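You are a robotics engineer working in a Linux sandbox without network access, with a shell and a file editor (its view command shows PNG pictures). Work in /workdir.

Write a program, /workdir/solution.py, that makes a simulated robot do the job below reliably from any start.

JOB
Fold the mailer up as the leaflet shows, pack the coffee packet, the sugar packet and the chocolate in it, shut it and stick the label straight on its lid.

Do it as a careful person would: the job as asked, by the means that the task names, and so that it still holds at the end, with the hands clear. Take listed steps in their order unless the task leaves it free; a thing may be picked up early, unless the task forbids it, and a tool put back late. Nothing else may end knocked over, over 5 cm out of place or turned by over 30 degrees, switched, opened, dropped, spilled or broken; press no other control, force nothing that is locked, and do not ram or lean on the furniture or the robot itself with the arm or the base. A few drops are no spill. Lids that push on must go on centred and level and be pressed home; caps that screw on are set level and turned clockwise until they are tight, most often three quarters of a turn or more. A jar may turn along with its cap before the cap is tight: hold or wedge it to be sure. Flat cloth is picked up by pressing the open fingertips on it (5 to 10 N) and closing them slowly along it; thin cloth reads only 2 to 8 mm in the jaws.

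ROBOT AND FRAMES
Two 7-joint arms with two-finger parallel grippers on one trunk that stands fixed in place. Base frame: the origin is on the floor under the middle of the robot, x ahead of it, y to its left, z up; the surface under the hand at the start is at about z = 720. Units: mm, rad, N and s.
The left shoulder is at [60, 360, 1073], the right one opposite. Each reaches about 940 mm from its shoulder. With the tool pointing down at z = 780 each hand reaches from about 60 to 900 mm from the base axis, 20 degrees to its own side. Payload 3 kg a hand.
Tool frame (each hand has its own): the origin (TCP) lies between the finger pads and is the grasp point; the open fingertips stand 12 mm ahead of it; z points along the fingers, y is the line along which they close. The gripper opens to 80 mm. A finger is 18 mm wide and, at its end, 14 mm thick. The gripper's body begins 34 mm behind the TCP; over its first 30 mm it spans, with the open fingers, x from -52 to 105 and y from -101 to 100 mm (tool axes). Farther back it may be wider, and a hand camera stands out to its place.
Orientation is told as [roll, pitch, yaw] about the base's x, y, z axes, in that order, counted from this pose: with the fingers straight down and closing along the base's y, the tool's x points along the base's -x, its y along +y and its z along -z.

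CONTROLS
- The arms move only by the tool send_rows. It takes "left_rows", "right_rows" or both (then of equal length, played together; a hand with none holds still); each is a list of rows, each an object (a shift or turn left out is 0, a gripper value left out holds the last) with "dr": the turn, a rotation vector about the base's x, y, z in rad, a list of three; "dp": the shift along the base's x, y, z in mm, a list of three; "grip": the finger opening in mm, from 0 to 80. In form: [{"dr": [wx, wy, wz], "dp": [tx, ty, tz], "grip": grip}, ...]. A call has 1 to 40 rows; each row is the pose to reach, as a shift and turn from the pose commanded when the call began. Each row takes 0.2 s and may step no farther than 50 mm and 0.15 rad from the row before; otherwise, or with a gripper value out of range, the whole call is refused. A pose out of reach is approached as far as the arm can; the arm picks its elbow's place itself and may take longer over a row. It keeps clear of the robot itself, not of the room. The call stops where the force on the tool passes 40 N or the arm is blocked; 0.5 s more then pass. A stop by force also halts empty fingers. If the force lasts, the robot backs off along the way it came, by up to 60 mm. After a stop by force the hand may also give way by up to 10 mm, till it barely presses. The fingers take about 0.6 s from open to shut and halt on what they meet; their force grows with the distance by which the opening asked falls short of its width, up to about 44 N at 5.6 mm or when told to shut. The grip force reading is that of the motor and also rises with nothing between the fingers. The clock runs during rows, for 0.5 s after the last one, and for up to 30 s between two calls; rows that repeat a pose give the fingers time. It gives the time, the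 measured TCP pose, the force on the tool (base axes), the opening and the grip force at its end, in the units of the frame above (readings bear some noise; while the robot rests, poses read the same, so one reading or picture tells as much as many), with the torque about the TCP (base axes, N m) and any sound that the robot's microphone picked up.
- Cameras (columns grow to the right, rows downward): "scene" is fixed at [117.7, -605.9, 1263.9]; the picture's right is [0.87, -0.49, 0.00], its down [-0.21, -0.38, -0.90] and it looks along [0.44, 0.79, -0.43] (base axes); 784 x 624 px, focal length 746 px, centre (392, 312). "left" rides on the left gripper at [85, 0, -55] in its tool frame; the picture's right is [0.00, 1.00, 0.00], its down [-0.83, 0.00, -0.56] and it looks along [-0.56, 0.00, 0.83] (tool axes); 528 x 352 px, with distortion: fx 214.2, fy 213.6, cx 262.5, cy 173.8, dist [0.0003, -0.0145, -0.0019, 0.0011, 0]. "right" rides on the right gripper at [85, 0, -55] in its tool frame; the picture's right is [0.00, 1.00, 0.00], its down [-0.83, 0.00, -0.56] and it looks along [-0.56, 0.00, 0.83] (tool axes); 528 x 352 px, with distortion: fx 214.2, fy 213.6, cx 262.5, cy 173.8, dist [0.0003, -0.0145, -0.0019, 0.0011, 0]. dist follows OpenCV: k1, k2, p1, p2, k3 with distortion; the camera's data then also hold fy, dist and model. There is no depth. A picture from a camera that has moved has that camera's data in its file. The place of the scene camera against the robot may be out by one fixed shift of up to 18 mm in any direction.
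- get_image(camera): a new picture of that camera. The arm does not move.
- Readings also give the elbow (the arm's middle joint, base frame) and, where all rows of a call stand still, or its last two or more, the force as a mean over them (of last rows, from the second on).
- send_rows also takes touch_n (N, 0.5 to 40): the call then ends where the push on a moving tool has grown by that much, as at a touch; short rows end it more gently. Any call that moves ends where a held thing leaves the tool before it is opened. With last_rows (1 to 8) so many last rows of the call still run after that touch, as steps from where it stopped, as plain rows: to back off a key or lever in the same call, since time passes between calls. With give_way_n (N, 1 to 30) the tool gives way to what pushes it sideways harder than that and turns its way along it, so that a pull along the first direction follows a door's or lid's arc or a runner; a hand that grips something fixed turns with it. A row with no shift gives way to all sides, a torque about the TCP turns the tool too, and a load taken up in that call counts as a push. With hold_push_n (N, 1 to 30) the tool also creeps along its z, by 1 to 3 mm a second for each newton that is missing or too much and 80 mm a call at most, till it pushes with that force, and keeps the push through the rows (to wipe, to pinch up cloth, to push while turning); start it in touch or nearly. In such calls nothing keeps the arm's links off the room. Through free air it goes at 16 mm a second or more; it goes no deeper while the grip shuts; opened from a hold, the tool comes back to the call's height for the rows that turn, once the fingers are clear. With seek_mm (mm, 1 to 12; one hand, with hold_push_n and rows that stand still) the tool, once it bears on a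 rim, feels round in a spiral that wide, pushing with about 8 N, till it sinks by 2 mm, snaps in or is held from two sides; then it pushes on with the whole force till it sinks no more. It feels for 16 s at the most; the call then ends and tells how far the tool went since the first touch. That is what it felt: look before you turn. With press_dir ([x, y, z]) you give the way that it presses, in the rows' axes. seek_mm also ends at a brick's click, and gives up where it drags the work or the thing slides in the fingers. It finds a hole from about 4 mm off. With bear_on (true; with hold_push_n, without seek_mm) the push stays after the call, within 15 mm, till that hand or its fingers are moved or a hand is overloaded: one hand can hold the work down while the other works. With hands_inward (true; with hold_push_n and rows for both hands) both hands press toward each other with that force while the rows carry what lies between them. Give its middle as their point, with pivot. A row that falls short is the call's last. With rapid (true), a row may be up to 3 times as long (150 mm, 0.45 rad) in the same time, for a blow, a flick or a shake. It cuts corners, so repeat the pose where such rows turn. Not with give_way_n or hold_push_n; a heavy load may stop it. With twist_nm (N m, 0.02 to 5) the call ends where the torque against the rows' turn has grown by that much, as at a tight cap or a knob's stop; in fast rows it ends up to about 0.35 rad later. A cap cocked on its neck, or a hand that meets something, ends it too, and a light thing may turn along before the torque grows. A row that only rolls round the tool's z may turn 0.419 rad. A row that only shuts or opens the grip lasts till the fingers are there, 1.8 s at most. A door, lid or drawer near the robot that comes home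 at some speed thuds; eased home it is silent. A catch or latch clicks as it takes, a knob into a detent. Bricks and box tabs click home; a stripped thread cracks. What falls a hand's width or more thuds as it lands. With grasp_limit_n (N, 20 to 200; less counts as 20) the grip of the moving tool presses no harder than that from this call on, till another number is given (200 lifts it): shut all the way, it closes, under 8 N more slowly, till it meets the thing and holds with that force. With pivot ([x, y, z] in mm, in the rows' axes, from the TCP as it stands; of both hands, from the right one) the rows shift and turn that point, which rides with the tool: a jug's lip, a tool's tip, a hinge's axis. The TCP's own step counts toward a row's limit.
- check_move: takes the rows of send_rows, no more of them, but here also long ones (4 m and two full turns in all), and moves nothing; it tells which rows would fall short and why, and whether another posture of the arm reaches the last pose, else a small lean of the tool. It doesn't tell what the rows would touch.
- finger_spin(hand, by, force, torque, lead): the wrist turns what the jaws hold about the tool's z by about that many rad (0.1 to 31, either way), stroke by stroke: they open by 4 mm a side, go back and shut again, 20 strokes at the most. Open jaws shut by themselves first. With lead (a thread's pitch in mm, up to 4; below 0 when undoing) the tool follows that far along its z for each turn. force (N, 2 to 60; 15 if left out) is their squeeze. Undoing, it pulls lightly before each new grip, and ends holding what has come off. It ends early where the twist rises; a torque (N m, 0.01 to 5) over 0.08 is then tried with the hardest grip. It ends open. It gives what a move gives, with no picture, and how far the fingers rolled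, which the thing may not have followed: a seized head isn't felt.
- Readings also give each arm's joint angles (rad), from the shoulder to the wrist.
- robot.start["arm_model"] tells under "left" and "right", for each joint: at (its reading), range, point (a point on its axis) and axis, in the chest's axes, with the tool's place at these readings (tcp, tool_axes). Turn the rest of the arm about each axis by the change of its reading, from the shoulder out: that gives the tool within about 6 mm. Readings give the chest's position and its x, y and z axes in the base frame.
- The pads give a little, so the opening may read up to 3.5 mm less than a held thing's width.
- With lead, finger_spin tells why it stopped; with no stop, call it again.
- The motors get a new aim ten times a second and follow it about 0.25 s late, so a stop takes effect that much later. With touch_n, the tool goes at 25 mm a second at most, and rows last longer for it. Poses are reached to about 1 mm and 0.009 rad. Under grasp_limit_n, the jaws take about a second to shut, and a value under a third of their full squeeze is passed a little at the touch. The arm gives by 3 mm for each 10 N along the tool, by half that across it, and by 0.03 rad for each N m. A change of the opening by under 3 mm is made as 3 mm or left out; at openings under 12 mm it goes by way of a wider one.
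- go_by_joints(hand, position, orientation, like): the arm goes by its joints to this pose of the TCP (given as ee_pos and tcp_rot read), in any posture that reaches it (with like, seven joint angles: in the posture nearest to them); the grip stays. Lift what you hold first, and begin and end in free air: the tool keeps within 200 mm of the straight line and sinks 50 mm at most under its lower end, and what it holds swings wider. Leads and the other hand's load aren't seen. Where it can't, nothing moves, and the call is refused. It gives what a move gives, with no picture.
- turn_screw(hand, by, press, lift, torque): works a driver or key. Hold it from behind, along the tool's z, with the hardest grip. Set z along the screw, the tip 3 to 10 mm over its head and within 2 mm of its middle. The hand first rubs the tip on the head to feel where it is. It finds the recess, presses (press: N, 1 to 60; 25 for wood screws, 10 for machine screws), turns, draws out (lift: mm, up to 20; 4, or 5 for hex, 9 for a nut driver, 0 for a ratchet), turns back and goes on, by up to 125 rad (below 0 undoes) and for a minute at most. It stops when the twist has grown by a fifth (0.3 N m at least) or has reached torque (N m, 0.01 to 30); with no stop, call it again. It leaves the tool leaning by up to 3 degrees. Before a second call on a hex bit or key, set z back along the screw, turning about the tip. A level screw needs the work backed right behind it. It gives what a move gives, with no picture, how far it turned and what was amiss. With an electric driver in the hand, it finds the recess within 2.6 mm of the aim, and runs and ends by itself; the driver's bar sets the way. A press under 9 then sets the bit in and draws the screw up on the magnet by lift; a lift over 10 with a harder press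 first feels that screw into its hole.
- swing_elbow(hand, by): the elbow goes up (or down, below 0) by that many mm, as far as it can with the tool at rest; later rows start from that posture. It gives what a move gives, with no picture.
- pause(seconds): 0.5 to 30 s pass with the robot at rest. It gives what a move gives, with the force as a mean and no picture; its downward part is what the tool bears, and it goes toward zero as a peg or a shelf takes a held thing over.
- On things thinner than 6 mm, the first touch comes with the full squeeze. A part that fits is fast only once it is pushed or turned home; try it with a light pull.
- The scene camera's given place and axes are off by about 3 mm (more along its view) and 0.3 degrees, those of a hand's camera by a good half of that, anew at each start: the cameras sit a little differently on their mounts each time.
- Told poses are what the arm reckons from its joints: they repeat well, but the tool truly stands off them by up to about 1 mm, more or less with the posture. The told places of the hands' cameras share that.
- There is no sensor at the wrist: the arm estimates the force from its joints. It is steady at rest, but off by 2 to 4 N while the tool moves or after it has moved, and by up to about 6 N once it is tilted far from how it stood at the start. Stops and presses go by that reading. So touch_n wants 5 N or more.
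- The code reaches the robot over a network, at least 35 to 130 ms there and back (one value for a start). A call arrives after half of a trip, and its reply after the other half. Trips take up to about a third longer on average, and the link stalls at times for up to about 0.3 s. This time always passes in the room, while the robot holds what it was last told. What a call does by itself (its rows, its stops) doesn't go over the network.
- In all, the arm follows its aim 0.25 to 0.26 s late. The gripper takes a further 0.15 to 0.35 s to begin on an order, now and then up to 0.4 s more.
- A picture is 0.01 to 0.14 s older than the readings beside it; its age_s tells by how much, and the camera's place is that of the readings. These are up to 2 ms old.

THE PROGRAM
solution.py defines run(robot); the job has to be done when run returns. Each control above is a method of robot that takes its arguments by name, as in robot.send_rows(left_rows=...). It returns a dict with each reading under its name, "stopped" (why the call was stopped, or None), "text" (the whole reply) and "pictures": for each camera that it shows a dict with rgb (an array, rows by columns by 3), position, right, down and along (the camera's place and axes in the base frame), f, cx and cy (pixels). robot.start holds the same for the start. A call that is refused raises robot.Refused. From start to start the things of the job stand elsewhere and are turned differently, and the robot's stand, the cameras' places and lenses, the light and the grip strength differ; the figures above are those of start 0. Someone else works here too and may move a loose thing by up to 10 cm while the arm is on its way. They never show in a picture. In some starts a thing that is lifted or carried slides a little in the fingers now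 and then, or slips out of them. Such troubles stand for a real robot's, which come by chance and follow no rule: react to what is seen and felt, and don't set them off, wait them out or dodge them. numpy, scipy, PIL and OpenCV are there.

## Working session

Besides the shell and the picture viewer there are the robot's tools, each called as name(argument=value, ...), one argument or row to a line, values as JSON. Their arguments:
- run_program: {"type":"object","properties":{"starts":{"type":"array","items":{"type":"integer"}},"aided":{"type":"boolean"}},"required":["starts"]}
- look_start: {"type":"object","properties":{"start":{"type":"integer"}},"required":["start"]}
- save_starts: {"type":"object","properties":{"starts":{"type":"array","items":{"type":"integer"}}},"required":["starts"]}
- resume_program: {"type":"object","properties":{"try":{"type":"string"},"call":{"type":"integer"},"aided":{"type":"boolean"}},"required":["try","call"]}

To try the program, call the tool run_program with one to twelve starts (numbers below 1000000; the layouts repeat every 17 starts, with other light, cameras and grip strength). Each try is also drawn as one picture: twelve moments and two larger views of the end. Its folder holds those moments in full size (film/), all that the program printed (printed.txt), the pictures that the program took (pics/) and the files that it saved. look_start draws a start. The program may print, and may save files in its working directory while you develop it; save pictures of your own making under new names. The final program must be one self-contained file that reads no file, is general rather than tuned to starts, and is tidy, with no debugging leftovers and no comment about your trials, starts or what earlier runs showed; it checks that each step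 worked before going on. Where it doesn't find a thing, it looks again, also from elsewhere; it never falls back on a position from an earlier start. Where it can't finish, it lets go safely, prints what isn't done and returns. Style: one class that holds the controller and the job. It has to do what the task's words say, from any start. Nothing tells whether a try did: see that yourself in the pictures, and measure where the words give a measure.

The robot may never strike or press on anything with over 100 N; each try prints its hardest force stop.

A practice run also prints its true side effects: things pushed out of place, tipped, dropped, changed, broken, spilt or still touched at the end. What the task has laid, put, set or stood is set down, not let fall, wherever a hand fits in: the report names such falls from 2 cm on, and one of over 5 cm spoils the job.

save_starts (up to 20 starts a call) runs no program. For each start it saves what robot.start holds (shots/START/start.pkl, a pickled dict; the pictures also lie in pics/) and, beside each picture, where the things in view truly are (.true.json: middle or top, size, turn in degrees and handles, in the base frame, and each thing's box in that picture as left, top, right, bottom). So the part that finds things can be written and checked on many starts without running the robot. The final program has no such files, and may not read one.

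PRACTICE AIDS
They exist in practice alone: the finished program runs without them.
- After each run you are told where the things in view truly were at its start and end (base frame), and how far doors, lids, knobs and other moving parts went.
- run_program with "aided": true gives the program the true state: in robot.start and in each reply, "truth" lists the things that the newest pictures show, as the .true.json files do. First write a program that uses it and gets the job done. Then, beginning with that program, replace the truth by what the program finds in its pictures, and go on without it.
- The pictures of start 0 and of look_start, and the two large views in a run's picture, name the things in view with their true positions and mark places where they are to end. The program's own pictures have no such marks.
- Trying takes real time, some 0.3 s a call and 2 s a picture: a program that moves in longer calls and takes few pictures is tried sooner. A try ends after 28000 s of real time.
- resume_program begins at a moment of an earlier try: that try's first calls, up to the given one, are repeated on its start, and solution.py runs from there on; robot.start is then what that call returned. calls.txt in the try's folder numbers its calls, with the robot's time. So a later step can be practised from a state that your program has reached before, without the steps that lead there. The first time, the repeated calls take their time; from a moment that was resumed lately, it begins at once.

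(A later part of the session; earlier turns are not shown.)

```bash
cd /workdir/fin; sed -n 1,420p d_job.py
```

```text
class MailerJob:
    """The robot's controller and the steps of the job. A step that goes wrong raises RuntimeError."""

    def __init__(self, robot):
        self.robot = robot
        self.state = robot.start
        self.arms = robot.start.get('arm_model')
        self.aim = {hand: self.pose(hand) for hand in HANDS}
        self.mounting = {hand: np.zeros(6) for hand in HANDS}
        self.loaded = set()  # hands that grip or press the mailer
        self.holder = None  # the hand that keeps it still while the other works
        self.carrier = None  # the hand that carries a packet
        self.place = np.array([450.0, 0, -90])  # the mailer's x, y and yaw
        self.shape = dict.fromkeys([*PANELS, 'lift'], 0)  # the angles of its creases
        self.clicks = 0  # how many have been heard
        self.edge = None  # x of the table's front edge
        self.obstacles = {}

    # ------------------------------------------------------------ controller

    def pose(self, hand):
        axes = Rotation.from_euler('xyz', self.state[f'{hand}_tcp_rot']).as_matrix() @ DOWN
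        return np.array(self.state[f'{hand}_ee_pos'], float), axes, self.width(hand)

    def width(self, hand):
        return self.state[f'{hand}_gripper_width']

    def support(self, hand):
        return self.state[f'{hand}_contact_force'][2]

    def in_base(self, hand, pose, place=None):
        frame = on_table(self.place if place is None else place)
        position, axes, opening = mirrored(pose, hand)
        return placed(position, frame), frame[0] @ axes, opening

    def row(self, hand, pose):
        position, axes, _ = self.aim[hand]
        row = {'dp': (pose[0] - position).tolist(), 'dr': Rotation.from_matrix(pose[1] @ axes.T).as_rotvec().tolist()}
        return row if pose[2] is None else {**row, 'grip': float(np.clip(pose[2], 0, 80))}

    def send(self, paths, resumes=2, **options):
        """Play lists of base-frame poses, one a row. A loaded hand keeps its aim, and so its push."""
        paths = {**{hand: [opened(self.aim[hand], None)] for hand in self.loaded}, **paths}
        count = max(map(len, paths.values()))
        paths = {hand: path + path[-1:] * (count - len(path)) for hand, path in paths.items()}
        still = {hand for hand in paths if np.array_equal(paths[hand][-1][0], self.aim[hand][0])}
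        for first in range(0, count, 40):
            part = {hand: path[first:first + 40] for hand, path in paths.items()}
            rows = {f'{hand}_rows': [self.row(hand, pose) for pose in part[hand]] for hand in part}
            self.state = self.robot.send_rows(**rows, **options)
            self.aim.update({hand: part[hand][-1] for hand in part})
            self.clicks += self.state['text'].count('click')
            stopped, short = self.state['stopped'], 'out of reach' in self.state['text']
            if stopped or short:
                break
        for hand in paths:
            if hand not in self.loaded or stopped:
                self.aim[hand] = self.pose(hand)
        if stopped and 'as much as' not in stopped:
            where = re.search(r'row (\d+) \((\w+) hand', stopped)
            harmless = set(HANDS) - {self.holder, self.carrier} if 'left the tool' in stopped else self.loaded & still
            if not (resumes and where and where[2] in harmless):
                raise RuntimeError(stopped)
            done = min(count, first + int(where[1])) - 1
            self.send({hand: self.rows_through(hand, paths[hand][done:], 45) for hand in paths}, resumes - 1, **options)
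        elif short and max(np.linalg.norm(self.pose(hand)[0] - paths[hand][-1][0]) for hand in paths) > 15:
            raise RuntimeError('a pose is out of reach')

    def rows_through(self, hand, poses, step):
        rows = [self.aim[hand]]
        for pose in poses:
            rows += rows_between(hand, rows[-1], pose, step)
        return rows[1:]

    def travel(self, hand, *poses, step=45, **options):
        """Go through poses of the base frame, by at most `step` mm a row."""
        self.send({hand: self.rows_through(hand, poses, step)}, **options)

    def travel_both(self, **poses):
        self.send({hand: self.rows_through(hand, poses[hand], 45) for hand in poses})

    def move(self, hand, *poses, **options):
        """Go through poses of the mailer frame."""
        self.travel(hand, *[self.in_base(hand, pose) for pose in poses], **options)

    def outlook(self, hand):
        """Where a free hand waits, with its camera on the mailer."""
        return self.in_base(hand, VIEW, (max(self.place[0], 430), self.place[1], -90))

    def withdraw(self, hand, *poses):
        """Go through poses of the mailer frame and on to the outlook."""
        self.travel(hand, *[self.in_base(hand, pose) for pose in poses], self.outlook(hand))

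    def grip(self, hand, opening, **options):
        self.travel(hand, *[opened(self.aim[hand], opening)] * 3, **options)

    def seize(self, hand, name, thinnest, thickest, force=200):
        """Shut the jaws and make sure that the thing is between them."""
        self.grip(hand, 0, grasp_limit_n=force)
        if not thinnest <= self.width(hand) <= thickest:
            raise RuntimeError(f'the jaws missed the {name}')

    def wait(self, seconds):
        self.send({hand: [opened(self.aim[hand], None)] * int(5 * seconds) for hand in HANDS})

    def tidy_arm(self, hand):
        """Bring the arm into a posture with room in every joint, the tool staying where it is."""
        position, axes, _ = self.aim[hand]
        now = np.array(self.state[f'{hand}_joint angles'])
        change = posture(self.arms[hand], hand, position - self.state['chest position'], axes, now) - now
        orientation = Rotation.from_matrix(axes @ DOWN).as_euler('xyz')
        for share in np.linspace(0, 1, int(np.abs(change).max() / 0.6 + 0.6) + 1)[1:]:
            try:
                self.state = self.robot.go_by_joints(hand=hand, position=position.tolist(), orientation=orientation.tolist(),
                                                     like=(now + share * change).tolist())
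            except self.robot.Refused:
                break
            self.aim[hand] = self.pose(hand)

    def approach(self, hand, far, near, pose):
        """Reach a pose by way of two others, the last stretch slowly."""
        self.move(hand, far)
        self.tidy_arm(hand)
        self.move(hand, near)
        self.move(hand, pose, step=15)

    def bear(self, hand, force):
        """Push a hand down until it presses that much harder, and leave it loaded."""
        wanted = self.support(hand) + force
        self.loaded.add(hand)
        for _ in range(7):
            missing = wanted - self.support(hand)
            if missing < 3:
                break
            self.travel(hand, opened(shifted(self.aim[hand], 0, 0, -min(5, missing / 3)), None), step=2)

    def press(self, hand, x, y, axes, opening=80, force=10):
        """Hold the flat card down with the fingertips."""
        pose = np.array([x, y, 10.0]), axes, opening
        self.move(hand, shifted(pose, 0, 0, 80))
        self.tidy_arm(hand)
        self.move(hand, shifted(pose, 0, 0, 16))
        self.move(hand, pose, step=2, touch_n=8)
        self.bear(hand, force)

    def release(self, hand, *way):
        """Open a loaded hand, lift it and go on through poses of the mailer frame to the outlook."""
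        self.grip(hand, max(50, self.width(hand)))
        self.travel(hand, opened(shifted(self.aim[hand], 0, 0, 65), None))
        self.loaded.discard(hand)
        self.holder = None if self.holder == hand else self.holder
        self.aim[hand] = self.pose(hand)
        self.withdraw(hand, *way)

    def back_off(self, hand):
        """Set down what the hand carries, let go and leave for the outlook."""
        self.loaded.discard(hand)
        self.aim[hand] = self.pose(hand)
        if self.carrier == hand and self.width(hand) > 20:
            drop = self.aim[hand][0][2] - TABLE - 20
            self.travel(hand, opened(shifted(self.aim[hand], 0, 0, -drop), None), step=5, touch_n=8)
        self.carrier = None if self.carrier == hand else self.carrier
        self.holder = None if self.holder == hand else self.holder
        if self.aim[hand][0][2] < TABLE + 280:
            self.grip(hand, min(80, self.width(hand) + 25))
            clear = opened(backed(self.aim[hand], 50), None)
            self.travel(hand, clear, shifted(clear, 0, 0, max(0, TABLE + 300 - clear[0][2])), step=15)
        self.tidy_arm(hand)
        self.withdraw(hand)

    def attempt(self, step, check, *arguments):
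        """Do a step until its check passes, three times at most."""
        for tries_left in (2, 1, 0):
            try:
                step(*arguments)
                trouble = 'it did not stay as it should'
            except RuntimeError as error:
                trouble = str(error)
                for hand in sorted(HANDS, key=lambda hand: hand == self.holder):
                    if hand != self.holder or self.width(hand) < 0.8:
                        self.back_off(hand)
            if check(*arguments):
                return
            if not tries_left:
                raise RuntimeError(trouble)

    # ------------------------------------------------------------ looking

    def picture(self, hand):
        return remounted(prepared(self.robot.get_image(camera=hand)['pictures'][hand]), self.mounting[hand])

    def match(self, guesses, hands):
        """Fit the mailer to pictures from where the hands are.

        A guess gives (expected angle, spread) for creases that may have moved; the best one wins."""
        pictures = [self.picture(hand) for hand in hands]
        ranges = [(10, 2)] if self.holder else [(35, 6)] if self.loaded else [(35, 6), (150, 44)]
        fits = []
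        for limits in ranges:
            fits += [fit_mailer(pictures, self.place, self.shape, guess, *limits) for guess in guesses]
            _, share, place, shape = max(fits, key=lambda fit: fit[0])
            if share > 0.7:
                break
        if share < 0.45:
            return None
        self.place, self.shape = place, shape
        if len(hands) == 1 and shape['front'] > 45:  # from one side, a standing box looks a little too near
            self.place[1] += 2 * SIDE[hands[0]]
        return pictures

    def look(self, *guesses, hands=None):
        """Find the mailer from the outlooks, or else from near them."""
        hands = hands or [hand for hand in HANDS if hand not in self.loaded]
        for offset in (None, (-30, 0, 40), (50, 0, 20)):
            for hand in hands:
                if offset:
                    self.travel(hand, shifted(self.outlook(hand), *offset))
                self.tidy_arm(hand)
            pictures = self.match(guesses, hands)
            if pictures:
                return pictures
        raise RuntimeError('the mailer is not to be seen')

    def near(self, spread, *names):
        """A guess that these creases are much as they were."""
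        return {name: (self.shape[name], spread) for name in names}

    def find(self, name):
        """Middle of the top and yaw of a packet or the label, looked for from where the hand is and then from elsewhere."""
        hand, level, clarity = ('right', FEEDER, 0.45) if name == 'label' else ('left', BOARD, 0.3)
        for offset in (None, (0, 0, 30), (-100, 0, 30), (-50, 150 * SIDE[hand], 30), (120, 0, 30)):
            if offset:
                self.travel(hand, shifted(self.aim[hand], 0, 0, max(0, TABLE + 300 - self.aim[hand][0][2])),
                            shifted(SURVEY[hand], *offset))
            picture = self.picture(hand)
            fit = fit_block(picture, name, SIZES[name], level)
            if name in PACKETS and self.obstacles and distances([(*fit[1][:2], TABLE)], *self.obstacles['board'])[0] > 0:
                fit = fit_block(picture, name, SIZES[name], 0)
            if fit[0] > clarity:
                return fit[1:]
        raise RuntimeError(f'the {name} is not to be seen')

    def home_in(self, hand, name, hover):
        """Follow a thing until it is where the hand hovers; `hover` gives that pose for its middle and yaw."""
        self.travel(hand, SURVEY[hand])
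        middle, yaw = self.find(name)
        for _ in range(4):
            self.travel(hand, hover(middle, yaw))
            self.tidy_arm(hand)
            last, (middle, yaw) = middle, self.find(name)
            if np.linalg.norm(middle - last) < 15:
                return middle, yaw
        raise RuntimeError(f'the {name} does not keep still')

    def survey(self):
        """Find the mailer, the cameras' true mounting, the table's edge and what stands in the way."""
        self.travel_both(**{hand: [SURVEY[hand]] for hand in HANDS})
        views = [(hand, self.picture(hand)) for hand in HANDS]
        self.place = search_places([picture for _, picture in views], self.place, self.shape, 150, 50)
        things = {name: self.find(name) for name in SIZES}
        self.obstacles = blocks_in_the_way(things, right_end(views[1][1], things['label'][0][1] - 110))
        self.travel_both(**{hand: [self.outlook(hand)] for hand in HANDS})
        pictures = self.look({})
        self.edge = front_edge(pictures)
        self.mounting = mounting_errors(views + list(zip(HANDS, pictures)), self.place)
        self.look({})

    # ------------------------------------------------------------ moving and holding the mailer

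    def best_place(self, work, places, home):
        """The place that leaves a footprint room, as near to a home place as may be."""
        places = np.array(places, float)
        costs = np.abs(places - home) @ (0.1, 0.04, 0.5)
        best, best_score = None, -np.inf
        for k in np.argsort(costs):
            if ROOM - costs[k] < best_score:
                break
            score = min(ROOM, clearance(work, places[k], self.obstacles)) - costs[k]
            if score > best_score:
                best, best_score = places[k], score
        return best

    def station(self, work):
        """A place for the mailer that is handy for both arms and leaves a footprint room."""
        places = [(x, y, yaw) for x in np.arange(max(380, self.edge + 90), 521, 10) for y in range(-160, 161, 10)
                  for yaw in range(-105, -74, 5)]
        return self.best_place(work, places, (470, self.place[1] / 2, -90))

    def room_for(self, hand, *poses):
        """The footprint of a hand in these poses while the other holds the front wall."""
        holding = [on_front_wall(), shifted(on_front_wall(), 10, 0, 60)]
        return footprint({**self.shape, **UPRIGHT}, **{hand: poses, OTHER[hand]: holding})

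    def ear_room(self, hand):
        back = sweep(lambda ear: behind_back_ear(ear, 85), -24, 100, 25)
        front = sweep(behind_front_ear, -16, 40, 25)
        return self.room_for(hand, *back, backed(back[0], 60), *front, backed(front[0], 65))

    def flap_room(self, hand):
        return self.room_for(hand, shifted(beside_flap(0), 24, 0, 3), *sweep(under_flap, 24, 50),
                             shifted(under_flap(35), 60, 0, 25), astride_side_wall(110, 36, 96, 28))

    def drag(self, work, x, slack):
        """Slide the blank under both hands to within `slack` of a place, x mm ahead, that leaves a footprint room."""
        goal = self.best_place(work, [(x, y, -90) for y in range(-130, 131, 10)], (x, self.place[1], -90))
        for _ in range(9):
            if np.all(np.abs(goal - self.place) < slack):
                return
            for hand in HANDS:
                self.press(hand, 160, np.interp(self.shape['back'], (50, 80), (30, 0)), leaning(camera=-90), opening=0, force=0)
            for hand in HANDS:
                self.bear(hand, 9)
            way = 1.05 * (goal - self.place)
            length = np.linalg.norm(way[:2]) + 2.8 * abs(way[2])
            places = self.place + np.linspace(0, min(1, 200 / length), int(min(200, length) / 6) + 2)[1:, None] * way
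            axes, origin = on_table(self.place)
            poses = {hand: mirrored(((self.aim[hand][0] - origin) @ axes, axes.T @ self.aim[hand][1], None), hand) for hand in HANDS}
            self.send({hand: [self.in_base(hand, poses[hand], place) for place in places] for hand in HANDS})
            self.place = places[-1]
            self.loaded.clear()
            self.travel_both(**{hand: [shifted(self.aim[hand], 0, 0, 60), self.outlook(hand)] for hand in HANDS})
            self.look(self.near(8, 'back'))
        raise RuntimeError('the blank does not follow the hands')

    def take_front_wall(self, hand, station):
        """Grip the front wall as it stands, raise it and bring the base down under it at a station."""
        tilt, wall, lift, start = self.shape['base'], self.shape['front'], self.shape['lift'], self.place
        slope = max(tilt + wall, 72)
        pose = on_front_wall(tilt, wall, lift)[0], on_front_wall(0, slope)[1], 70
        self.approach(hand, shifted(pose, 0, 0, 70), shifted(pose, 0, 0, 60), pose)
        self.seize(hand, 'front wall', 0.8, 7)

        def lowering(share):
            pose = on_front_wall(tilt * share, 90 + (slope - tilt - 90) * share, np.interp(share, (0, 0.3, 1), (5, 2, lift)))
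            return self.in_base(hand, pose, start + (station - start) * np.interp(share, (0.1, 0.8), (1, 0)))
        self.travel(hand, *map(lowering, np.linspace(1, 0, 25)))
        self.place = station
        self.shape.update(UPRIGHT)

    def hold(self, hand, work, station=None):
        """Have a hand hold the mailer down by its front wall, where a footprint has room."""
        if station is None:
            station = self.station(work)
            enough = min(ROOM, clearance(work, station, self.obstacles)) - 5
            if self.holder and clearance(work, self.place, self.obstacles) > enough:
                station = self.place
        if not self.holder:
            self.take_front_wall(hand, station)
        elif self.holder != hand:
            pose = on_front_wall(opening=50)
            self.approach(hand, shifted(pose, 110, 0, 110), shifted(pose, 10, 0, 60), pose)
            self.seize(hand, 'front wall', 0.8, 7)
            self.loaded.add(hand)
            self.release(self.holder, shifted(pose, 150, 0, 130))
        self.holder = hand
        self.loaded.add(hand)
        self.move(hand, on_front_wall(lift=5), step=15)
        self.place = station
        self.move(hand, on_front_wall(lift=5), step=15)
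        self.move(hand, on_front_wall(lift=-8), step=2, touch_n=6)
        self.bear(hand, 13)
        self.withdraw(OTHER[hand])

    def steady(self, hand):
        """Have a hand keep the box still by its side wall."""
        if self.holder == hand:
            return
        pose = on_side_wall(50)
        self.approach(hand, shifted(pose, 110, -20, 130), shifted(pose, 0, -15, 50), pose)
        self.seize(hand, 'side wall', 5, 15, force=20)
        self.loaded.add(hand)
        if self.holder:
            self.let_go_of_side_wall()
        self.holder = hand

    def let_go_of_side_wall(self):
        hand, self.holder = self.holder, None
        self.grip(hand, 50)
        self.loaded.discard(hand)
        self.withdraw(hand, shifted(on_side_wall(50), 0, -15, 50), shifted(on_side_wall(50), 150, -10, 130))

    # ------------------------------------------------------------ front and back walls

    def get_under_wing(self):
        """Rock the blank on the table's edge, so that the lid rises and comes down on the left fingers."""
        work = footprint({}, left=[shifted(under_wing(22), 60, 0, 10)] + sweep(under_wing, 22, 60),
                         right=[shifted(ROCKING, 0, 0, 55), shifted(ON_BASE, 0, 0, 60)])
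        self.drag(work, self.edge + 91.5, (5, 15, 3))
        start = shifted(under_wing(22), 0, -10, 0)
        self.move('left', (np.array([260, 200, 200]), pointing((-0.8, 0, -0.6), -Y), 0), shifted(start, 70, 0, 90))
        self.tidy_arm('left')
        self.move('right', shifted(ROCKING, 0, 0, 55), shifted(ROCKING, 0, 0, 11))
        self.move('right', shifted(ROCKING, 0, 0, -0.6 * (129 + self.edge - self.place[0])), step=3)
        self.move('left', shifted(start, 60, 0, 10))
        self.move('left', start, step=15)
        self.move('right', shifted(ROCKING, 0, 0, 15), step=3)
        self.move('right', shifted(ROCKING, 0, 0, 55))
        self.move('right', shifted(ON_BASE, 0, 0, 70))
        self.tidy_arm('right')
        self.move('right', shifted(ON_BASE, 0, 0, 32))
        self.loaded.add('right')
        self.move('right', ON_BASE, step=2.5)
        self.place = self.place - (10, 2, 0)
        if not self.match([{'back': (21, 8), 'lid': (8, 5), 'left wing': (15, 10)}], ['left']) or self.shape['back'] < 13:
            raise RuntimeError('the fingers missed the lid')

    def start_back_crease(self):
        """Lift the lid off the left fingers' resting place to upright, so that it stays half raised."""
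        self.get_under_wing()
        axes, origin = on_table(self.place)
        corner = (self.aim['left'][0] + self.aim['left'][1] @ (FINGER_CORNER * (1, -1, 1)) - origin) @ axes
        turned, shift = panel_frames(self.shape)['left wing']
        contact = ((corner - shift) @ turned)[:2] * (-1, 1)
        if contact[0] > 140 or not 195 < contact[1] < 248:
            raise RuntimeError('the wing lies badly on the fingers')

        def lifting(back):
            return under_wing(back, contact + np.interp(back, (22, 100), (0, 1)) * np.array([1, 4]))
```

```bash
cd /workdir/fin; sed -n 420,820p d_job.py
```

```text
            return under_wing(back, contact + np.interp(back, (22, 100), (0, 1)) * np.array([1, 4]))
        self.move('left', *sweep(lifting, 25, 100, 5))
        self.wait(10)
        self.withdraw('left', *sweep(lifting, 100, 32, 5), shifted(lifting(32), 60, 0, 5), shifted(lifting(32), 120, 15, 60))
        self.release('right')

    def lid_is_raised(self):
        self.look({'back': (30, 34), 'lid': (2, 8), 'left wing': (6, 12)})
        return self.shape['back'] > 33

    def raise_back_wall(self):
        """Lift lid and back wall past upright, then crease the wall with the other hand."""
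        work = footprint(self.shape, left=sweep(under_wing, 33, 137), right=[upright(238, 10, 14)])
        self.drag(work, max(self.place[0], 435), (25, 15, 4))
        start = under_wing(self.shape['back'] - 10)
        self.approach('left', shifted(start, 120, 15, 60), shifted(start, 70, 10, 20), start)
        bent = {'back': (132, 15), 'lid': (5, 10), 'left wing': (8, 10), 'left back ear': (-5, 10), 'right back ear': (-3, 10)}
        self.press('right', 238, 10, leaning(), force=18)
        self.move('left', *sweep(under_wing, self.shape['back'] - 5, 137, 5))
        self.release('right')
        before = self.place
        self.look(bent, hands=['right'])
        if np.any(np.abs(self.place - before) > (25, 25, 8)):
            raise RuntimeError('the blank slid under the hand')
        start = behind_back_wall(125)
        self.move('right', shifted(start, 130, 30, 90), shifted(start, 0, 15, 60), start)
        self.move('right', behind_back_wall(161), step=2)
        self.loaded.add('right')
        self.wait(15)
        self.move('right', start, step=4)
        self.loaded.discard('right')
        self.withdraw('right', shifted(start, 0, 15, 60), shifted(start, 190, 0, 90))
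        self.look(bent, hands=['right'])
        self.press('right', 238, 10, leaning(), force=18)
        self.withdraw('left', *sweep(under_wing, 137, 72, 5), shifted(under_wing(72), 120, 15, 60))
        self.release('right')
        self.shape['back'] = 88

    def back_wall_stands(self):
        self.look({**self.near(50, 'back'), **self.near(10, 'lid', 'left wing', 'left back ear', 'right back ear')})
        return self.shape['back'] > 70

    def tip_blank(self):
        """Push the lid over until the blank lies on it and the front wall stands in the air."""
        start = self.shape['back'] - self.shape['base'] + 0.7 * self.shape['lid'] + 15
        self.move('left', shifted(before_lid(start), 20, 0, 55), before_lid(start))
        self.withdraw('left', *sweep(before_lid, start, 18, 4), upright(150, 250, 300, 0, 0))

    def blank_is_tipped(self):
        tipped = self.shape['back'] - 16
        self.shape.update({'left back ear': -2, 'right back ear': -5})
        self.look({'base': (tipped, 25), 'back': (tipped, 25), 'lift': (1, 3), 'lid': (0, 8)})
        return self.shape['base'] > 45

    def raise_front_wall(self):
        hand = 'right' if self.place[1] > 0 else 'left'
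        self.hold(hand, self.ear_room(OTHER[hand]))

    def front_wall_stands(self):
        if self.holder:
            self.look({'back': (72, 25), **self.near(8, 'lid', 'left wing', 'left back ear', 'right back ear')})
        else:
            self.look({**self.near(90, 'base'), **self.near(25, 'back'), 'front': (30, 50), 'lift': (1, 3)})
        return self.holder is not None

    # ------------------------------------------------------------ ears

    def prepare(self, hand, work):
        """Let the other hand hold the mailer where this one has room, and look at it."""
        self.hold(OTHER[hand], work)
        self.look({**self.near(12, 'back'), **self.near(6, 'lid', f'{hand} wing', f'{hand} back ear', f'{hand} front ear')})

    def turn_wing_back(self, hand):
        """Bend a wing out of the way of the work in front of it."""
        self.prepare(hand, self.ear_room(hand))
        back, wing = self.shape['back'], min(0, self.shape[f'{hand} wing'])
        pose = on_wing(back, wing, 80)
        self.approach(hand, shifted(backed(pose, 60), 40, 0, 20), backed(pose, 60), pose)
        self.grip(hand, 5)
        self.move(hand, *sweep(lambda b: on_wing(b, wing), back, 86, 4), *sweep(lambda w: on_wing(86, w), wing, -100))
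        self.wait(8)
        self.move(hand, *sweep(lambda w: on_wing(86, w), -100, -56))
        self.grip(hand, 40)
        clear = backed(on_wing(86, -56, 40), 60)
        self.withdraw(hand, clear, shifted(clear, 80, -60, 30))

    def wing_is_back(self, hand):
        self.look({'back': (80, 20), 'lid': (0, 8), f'{hand} wing': (-40, 50), **self.near(8, f'{hand} back ear')})
        return self.shape[f'{hand} wing'] < -35

    def fold_ears(self, hand):
        """Push the back ear and the front ear well past square, so that they spring back to about square."""
        for name, behind in ((f'{hand} back ear', lambda ear: behind_back_ear(ear, self.shape['back'])),
                             (f'{hand} front ear', behind_front_ear)):
            if self.shape[name] < EAR_ANGLE:
                first = self.shape[name] - 16
                near = backed(behind(first), 65)
                self.approach(hand, shifted(near, 0, 60, 90), near, behind(first))
                self.move(hand, *sweep(behind, first, 145))
                self.wait(10)
                self.move(hand, *sweep(behind, 145, 68), shifted(behind(68), 40, -10, 90))
        self.withdraw(hand)

    def ears_are_folded(self, hand):
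        ears = {f'{hand} back ear': (60, 70), f'{hand} front ear': (60, 70)}
        self.look({'back': (76, 18), 'lid': (0, 6), **ears})
        return min(self.shape[name] for name in ears) > EAR_ANGLE

    # ------------------------------------------------------------ side walls

    def raise_flap(self, hand):
        """Tilt the mailer back so that the flat side flap comes down on the fingers, and crease the flap."""
        holder = OTHER[hand]
        self.prepare(hand, self.flap_room(hand))
        lift = max(-2, self.pose(holder)[0][2] - TABLE - on_front_wall()[0][2])
        self.move(holder, *sweep(lambda tilt: on_front_wall(tilt, lift=lift), 0, 30, 4.5))
        pose = beside_flap(lift)
        self.approach(hand, shifted(pose, 50, 0, 120), shifted(pose, 30, 0, 60), shifted(pose, 24, 0, 3))
        self.move(hand, pose, step=15)
        self.move(holder, *sweep(lambda tilt: on_front_wall(tilt, lift=lift + 1), 30, 0, 4.5))
        self.bear(holder, 15)
        self.move(hand, *sweep(under_flap, 24, 98, 6))
        self.wait(3)
        self.withdraw(hand, *sweep(under_flap, 98, 35, 6), shifted(under_flap(35), 60, 0, 25), shifted(under_flap(35), 70, 0, 150))

    def flap_is_up(self, hand):
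        self.look({f'{hand} outer wall': (36, 40), f'{hand} wall top': (4, 8), f'{hand} inner wall': (2, 6),
                   **self.near(15, 'back'), **self.near(6, 'lid', f'{hand} back ear', f'{hand} front ear')})
        return self.shape[f'{hand} outer wall'] > 28

    def stand_back_wall_up(self, hand):
        first = self.shape['back'] - 12
        self.withdraw(hand, shifted(behind_tuck(first), 200, 0, 50), behind_tuck(first), *sweep(behind_tuck, first, 88, 4),
                      *[behind_tuck(88)] * 2, *sweep(behind_tuck, 88, 72, 6), shifted(behind_tuck(72), 0, 0, 50),
                      shifted(behind_tuck(72), 220, -80, 50))

    def back_wall_is_square(self, hand):
        self.look({'back': (82, 14), 'lid': (0, 6), **self.near(8, f'{hand} outer wall', f'{hand} back ear')})
        return self.shape['back'] > 83

    def straddle_side_wall(self, hand):
        """Roll the flap over the ears and come down astride it; one that has been rolled before is taken from above."""
        first = self.shape[f'{hand} outer wall'] - 11
        far = shifted(under_flap(first), 70, 0, 150)
        if self.shape[f'{hand} inner wall'] < 14:
            self.approach(hand, far, shifted(under_flap(first), 60, 0, 20), under_flap(first))
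            self.move(hand, *sweep(under_flap, first, 88, 6))
            way = [from_side(118, 115, 50, 0, 0), *sweep(over_side_wall, 0, 60, 5)]
        else:
            way = sweep(lambda x: astride_side_wall(x, np.interp(x, (110, 135), (62, 46)), 50, 80), 180, 112, 5)
            self.approach(hand, far, shifted(way[0], 70, 0, 40), way[0])
        self.move(hand, *way, *sweep(lambda pitch: astride_side_wall(110.5, 62, pitch, 54), 52, 90, 5.5),
                  *sweep(lambda z: astride_side_wall(110.5, z, 90, np.interp(z, (36, 62), (42, 54))), 62, 36, 4))

    def pinch_side_wall(self, hand):
        """Shut the jaws on the rolled wall, rocking them where its tabs catch on the base."""
        for _ in range(3):
            self.move(hand, *[astride_side_wall(110, 36, pitch, 28) for pitch in (92, 94, 96)], grasp_limit_n=200)
            self.move(hand, *[astride_side_wall(109.5, 36, 96, 18, 0)] * 5)
            for pitch in (90, 84, 80):
                self.move(hand, *[astride_side_wall(109.5, 36, pitch, max(10, self.width(hand) - 2), 0)] * 2)
                if self.width(hand) < 11:
                    return
            self.grip(hand, 28)

    def roll_side_wall(self, hand):
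        """Roll the flap over the ears, pinch it flat and push it down until its tabs click."""
        self.straddle_side_wall(hand)
        self.loaded.add(hand)
        clicks = self.clicks
        self.pinch_side_wall(hand)
        for z in (36, 33, 30, 28, 26, 24, 22):
            if self.clicks > clicks or self.support(hand) > 28:
                break
            self.move(hand, *[opened(astride_side_wall(109.3, z, 90, 10), None)] * 2, grasp_limit_n=20)
        eased = opened(astride_side_wall(109.3, 35, 90, 10), None)
        self.move(hand, eased, eased)
        self.release(hand, shifted(eased, 100, 0, 110))

    def side_wall_is_locked(self, hand):
        names = [f'{hand} {part}' for part in ('outer wall', 'wall top', 'inner wall', 'back ear', 'front ear')]
        locked = dict(zip(names, ((90, 4), (75, 4), (105, 4), (90, 2), (90, 2))))
        sprung = dict(zip(names, ((48, 14), (38, 4), (45, 45), (82, 8), (86, 4))))
        self.look(*[{'back': (86, 8), 'lid': (0, 6), **guess} for guess in (locked, sprung)])
        return self.shape[names[0]] > 80

    def fold_side_walls(self):
        for hand in ('right', 'left'):
            self.attempt(self.raise_flap, self.flap_is_up, hand)
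            if self.shape['back'] < 85:
                self.attempt(self.stand_back_wall_up, self.back_wall_is_square, hand)
            self.attempt(self.roll_side_wall, self.side_wall_is_locked, hand)
            self.shape[f'{hand} outer wall'] = 90

    def leave_open_box(self):
        """Put the box in front of both arms and let go of it."""
        work = footprint(self.shape)
        self.hold(self.holder, work, self.best_place(work, [(470, y, -90) for y in range(-100, 101, 10)], (470, 0, -90)))
        self.release(self.holder, shifted(on_front_wall(opening=50), 150, 0, 130))
        self.look(self.near(6, 'back', 'lid', 'left wing', 'right wing'))

    # ------------------------------------------------------------ packing

    def pack(self, name):
        (_, width, height), (x, lean) = SIZES[name], PACKETS[name]
        reach = TIP + height - 8.5  # from the TCP down to the packet's underside

        def gripping(middle, yaw, up=70, opening=80):
            along = turn(wrapped(yaw - 163, 180) * Z + 163 * Z) @ X
            return middle + 8 * along + (reach - height + up) * Z, pointing(-Z, along), opening
        found = self.home_in('left', name, gripping)
        self.travel('left', *[gripping(*found, 22, width + 12)] * 3)
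        self.travel('left', gripping(*found, 0, width + 12), step=5, touch_n=8)
        self.seize('left', name, width - 6, width + 4, force=20)
        self.carrier = 'left'
        self.travel('left', gripping(*found, 110, None))
        z = 8 + reach * cos(lean) + width / 2 * sin(abs(lean)) if lean else 43.5
        pose = np.array([x + reach * sin(lean), -4, z]), leaning(lean, 0, -90), None
        self.move('left', (np.array([310, -20, 140]), pose[1], None))
        self.look(self.near(6, 'back', 'lid'), hands=['right'])
        self.move('left', shifted(pose, 0, -8, 125 - z), shifted(pose, 0, 0, 50))
        self.move('left', pose, step=5, touch_n=8)
        self.grip('left', width + 5)
        self.carrier = None
        self.move('left', opened(shifted(pose, 0, -8, 125 - z), width + 5))

    def is_packed(self, name):
        self.move('left', upright(0, -25, 160, -90))
        picture = self.picture('left')
        self.move('left', upright(310, -20, 170, -90))
        inside = placed(box_points([(-96, 96), (-65, 65), (22, 22)], 3), on_table(self.place))
        share = sample(likeness(picture, name), project(picture, inside)[None]).mean()
        return share * 192 * 130 > 0.3 * SIZES[name][0] * SIZES[name][1]

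    # ------------------------------------------------------------ shutting

    def fold_wing(self, hand):
        self.steady(OTHER[hand])
        first = self.shape[f'{hand} wing'] - 13
        start = behind_wing(first)
        self.approach(hand, shifted(start, 110, -60, 110), shifted(start, 20, 10, 70), start)
        self.move(hand, *sweep(behind_wing, first, 148))
        self.wait(10)
        self.withdraw(hand, *sweep(behind_wing, 148, 65), shifted(behind_wing(65), 60, -30, 70))

    def wing_is_in(self, hand):
        self.look({f'{hand} wing': (30, 90), 'back': (90, 4), 'lid': (0, 10)})
        return self.shape[f'{hand} wing'] > 78

    def fold_tuck(self):
        self.steady('left')
        lid, first = self.shape['lid'] + self.shape['back'] - 90, max(0, self.shape['tuck'])
        pose = on_tuck(first, lid, 50)
        self.approach('right', shifted(backed(pose, 60), 160, -60, 0), backed(pose, 60), pose)
        self.seize('right', 'tuck flap', 0.8, 7)
        self.move('right', *sweep(lambda tuck: on_tuck(tuck, np.interp(tuck, (first, 100), (lid, -10))), first, 114, 7))
        self.wait(8)
        self.move('right', *sweep(lambda tuck: on_tuck(tuck, np.interp(tuck, (70, 114), (0, -10))), 114, 70, 7))
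        self.grip('right', 40)
        self.move('right', backed(on_tuck(70, 0, 40), 55))
        self.let_go_of_side_wall()

    def tuck_is_bent(self):
        self.look({'tuck': (45, 55), 'back': (90, 4), 'lid': (0, 12)}, hands=['left'])
        return self.shape['tuck'] > 50

    def swing_lid_down(self):
        """Take the lid by the tuck's crease, bend the tuck in and lead it down behind the front wall."""
        lid, tuck = self.shape['lid'] + self.shape['back'] - 90, self.shape['tuck']
        bending = [(0, tuck - 8, 48, -25, 20), (6, 95, 42, -25, 8), (10, 112, 38, -28, 0)]
        pressing = [(0, 68, 23, 46), (4, 70, 10, 80), (10, 88, 0, 80)]
        start = astride_tuck(lid, *blend(bending, 0))
        self.move('right', backed(start, 50))
        self.move('right', start, step=15)
        self.move('right', *[astride_tuck(lid, *blend(bending, k)) for k in range(11)],
                  *sweep(lambda angle: astride_tuck(angle, 112, 38, np.interp(angle, (0, 68), (-28, -45))), lid, 68, 4),
                  *[on_lid(*blend(pressing, k)) for k in range(11)])

    def close_lid(self):
        if self.shape['lid'] < 45:
            self.swing_lid_down()
        else:
            self.move('right', shifted(on_lid(88), 0, 0, 120), shifted(on_lid(self.shape['lid']), 0, 0, 10))
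        self.move('right', on_lid(92), step=1, touch_n=10)
        self.wait(8)
        self.move('right', shifted(on_lid(90), 0, 0, 30), step=10)
        self.withdraw('right', shifted(on_lid(90), 0, 0, 120))

    def lid_is_shut(self):
        self.shape.update({'back': 90, 'tuck': 90, 'left wing': 90, 'right wing': 90})
        self.look({'lid': (80, 14)})
        return self.shape['lid'] > 86

    def shut(self):
        self.withdraw('left')
        self.look(self.near(8, 'back', 'lid', 'left wing', 'right wing'))
        for hand in HANDS:
            self.attempt(self.fold_wing, self.wing_is_in, hand)
        self.attempt(self.fold_tuck, self.tuck_is_bent)
        self.attempt(self.close_lid, self.lid_is_shut)

    # ------------------------------------------------------------ labelling

    def peel_label(self):
        """Take the label by the end that stands out from the feeder and peel it off."""
        def at_label(middle, yaw, ahead=-70, up=90, opening=80):
            axes = turn(wrapped(yaw + 90, 180) * Z - 90 * Z)
            return middle + axes @ (0, ahead, up), axes @ LABEL_AXES, opening
        found = self.home_in('right', 'label', at_label)
        self.travel('right', *[at_label(*found, -88, 9, 30)] * 3)
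        self.travel('right', at_label(*found, -48, 9, 30), step=10)
        self.grip('right', 0, grasp_limit_n=200)
        self.travel('right', *[at_label(*found, ahead, up, 0) for ahead, up in ((-46, 27), (-38, 52), (-23, 82), (-23, 122))], step=5)

    def lay_label(self):
        """Set the label's far end on the lid, lower the rest and slide the jaws off it."""
        self.peel_label()
        before = self.place
        self.look({}, hands=['left'])
        if np.all(np.abs(self.place - before) < (10, 10, 3)):
            self.place = before
        self.move('right', holding_label(52, up=50))
        self.move('right', holding_label(52, up=8), step=10)
        self.move('right', holding_label(52, up=-2), holding_label(40, 96), holding_label(28, 95), holding_label(16, 95),
                  holding_label(8, 94.5), step=4)
        loose = opened(shifted(holding_label(8, 94.5), *7 * LABEL_AXES[:, 1] * np.sign(LABEL_AXES[2, 1])), 14)
        self.move('right', *[loose] * 6)
        self.move('right', shifted(loose, 0, -30, 0), step=2)
        self.withdraw('right', shifted(loose, 0, -50, 80))

    def label_on_lid(self):
        """The label's X, Y and skew on the lid, if it lies there."""
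        fits = [fit_block(picture, 'label', SIZES['label'], LID) for picture in self.look({})]
        axes, origin = on_table(self.place)
        found = [(*((middle - origin) @ axes)[:2], wrapped(yaw - self.place[2], 180)) for clarity, middle, yaw in fits if clarity > 0.3]
        found = [place for place in found if abs(place[0]) < 100 and abs(place[1]) < 60]
        return tuple(np.mean(found, 0)) if found else None

    def stick_label(self):
        """Lay the label on the lid and dab it down from its far end to its near end."""
        self.attempt(self.lay_label, self.label_on_lid)
        x, y, skew = self.label_on_lid()
        for along in (45, 15, -15, -45):
            pose = upright(x, y + along, LID + 2 + TIP, -90, 36)
            self.move('right', shifted(pose, 0, 0, 40), shifted(pose, 0, 0, 8))
            self.move('right', shifted(pose, 0, 0, -4), step=2, touch_n=6)
            self.move('right', shifted(pose, 0, 0, 15))
        self.withdraw('right', shifted(pose, 0, 0, 100))
        if abs(skew) > 8 or not self.lid_is_shut():
            raise RuntimeError('the label is askew or the lid has come up')

    # ------------------------------------------------------------ the job

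    def raise_back(self):
        self.attempt(self.start_back_crease, self.lid_is_raised)
        self.attempt(self.raise_back_wall, self.back_wall_stands)

    def raise_front(self):
        self.attempt(self.tip_blank, self.blank_is_tipped)
        self.attempt(self.raise_front_wall, self.front_wall_stands)

    def turn_ears_in(self):
        for hand in (OTHER[self.holder], self.holder):
            self.attempt(self.turn_wing_back, self.wing_is_back, hand)
            self.attempt(self.fold_ears, self.ears_are_folded, hand)

    def steps(self):
        """(what it does, method, arguments) for each step in its order."""
        return [('find the things', self.survey),
                ('raise the back wall', self.raise_back),
                ('raise the front wall', self.raise_front),
                ('turn the ears in', self.turn_ears_in),
                ('fold the side walls', self.fold_side_walls),
                ('set the box down', self.leave_open_box),
                *[(f'pack the {name}', self.attempt, self.pack, self.is_packed, name) for name in PACKETS],
                ('shut the lid', self.shut),
                ('stick the label on', self.stick_label)]

    def run(self):
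        steps = self.steps()
        for k, (_, method, *arguments) in enumerate(steps):
            try:
                method(*arguments)
            except (RuntimeError, self.robot.Refused) as error:
                self.let_go()
                print(f'Stopped: {error}. Not done: {", ".join(step[0] for step in steps[k:])}.')
                return
        print('The mailer is folded, packed, shut and labelled.')

    def let_go(self):
        for hand in sorted(HANDS, key=lambda hand: hand == self.holder):
            try:
                self.back_off(hand)
            except (RuntimeError, self.robot.Refused) as error:
                print(f'The {hand} hand could not get clear: {error}.')
```

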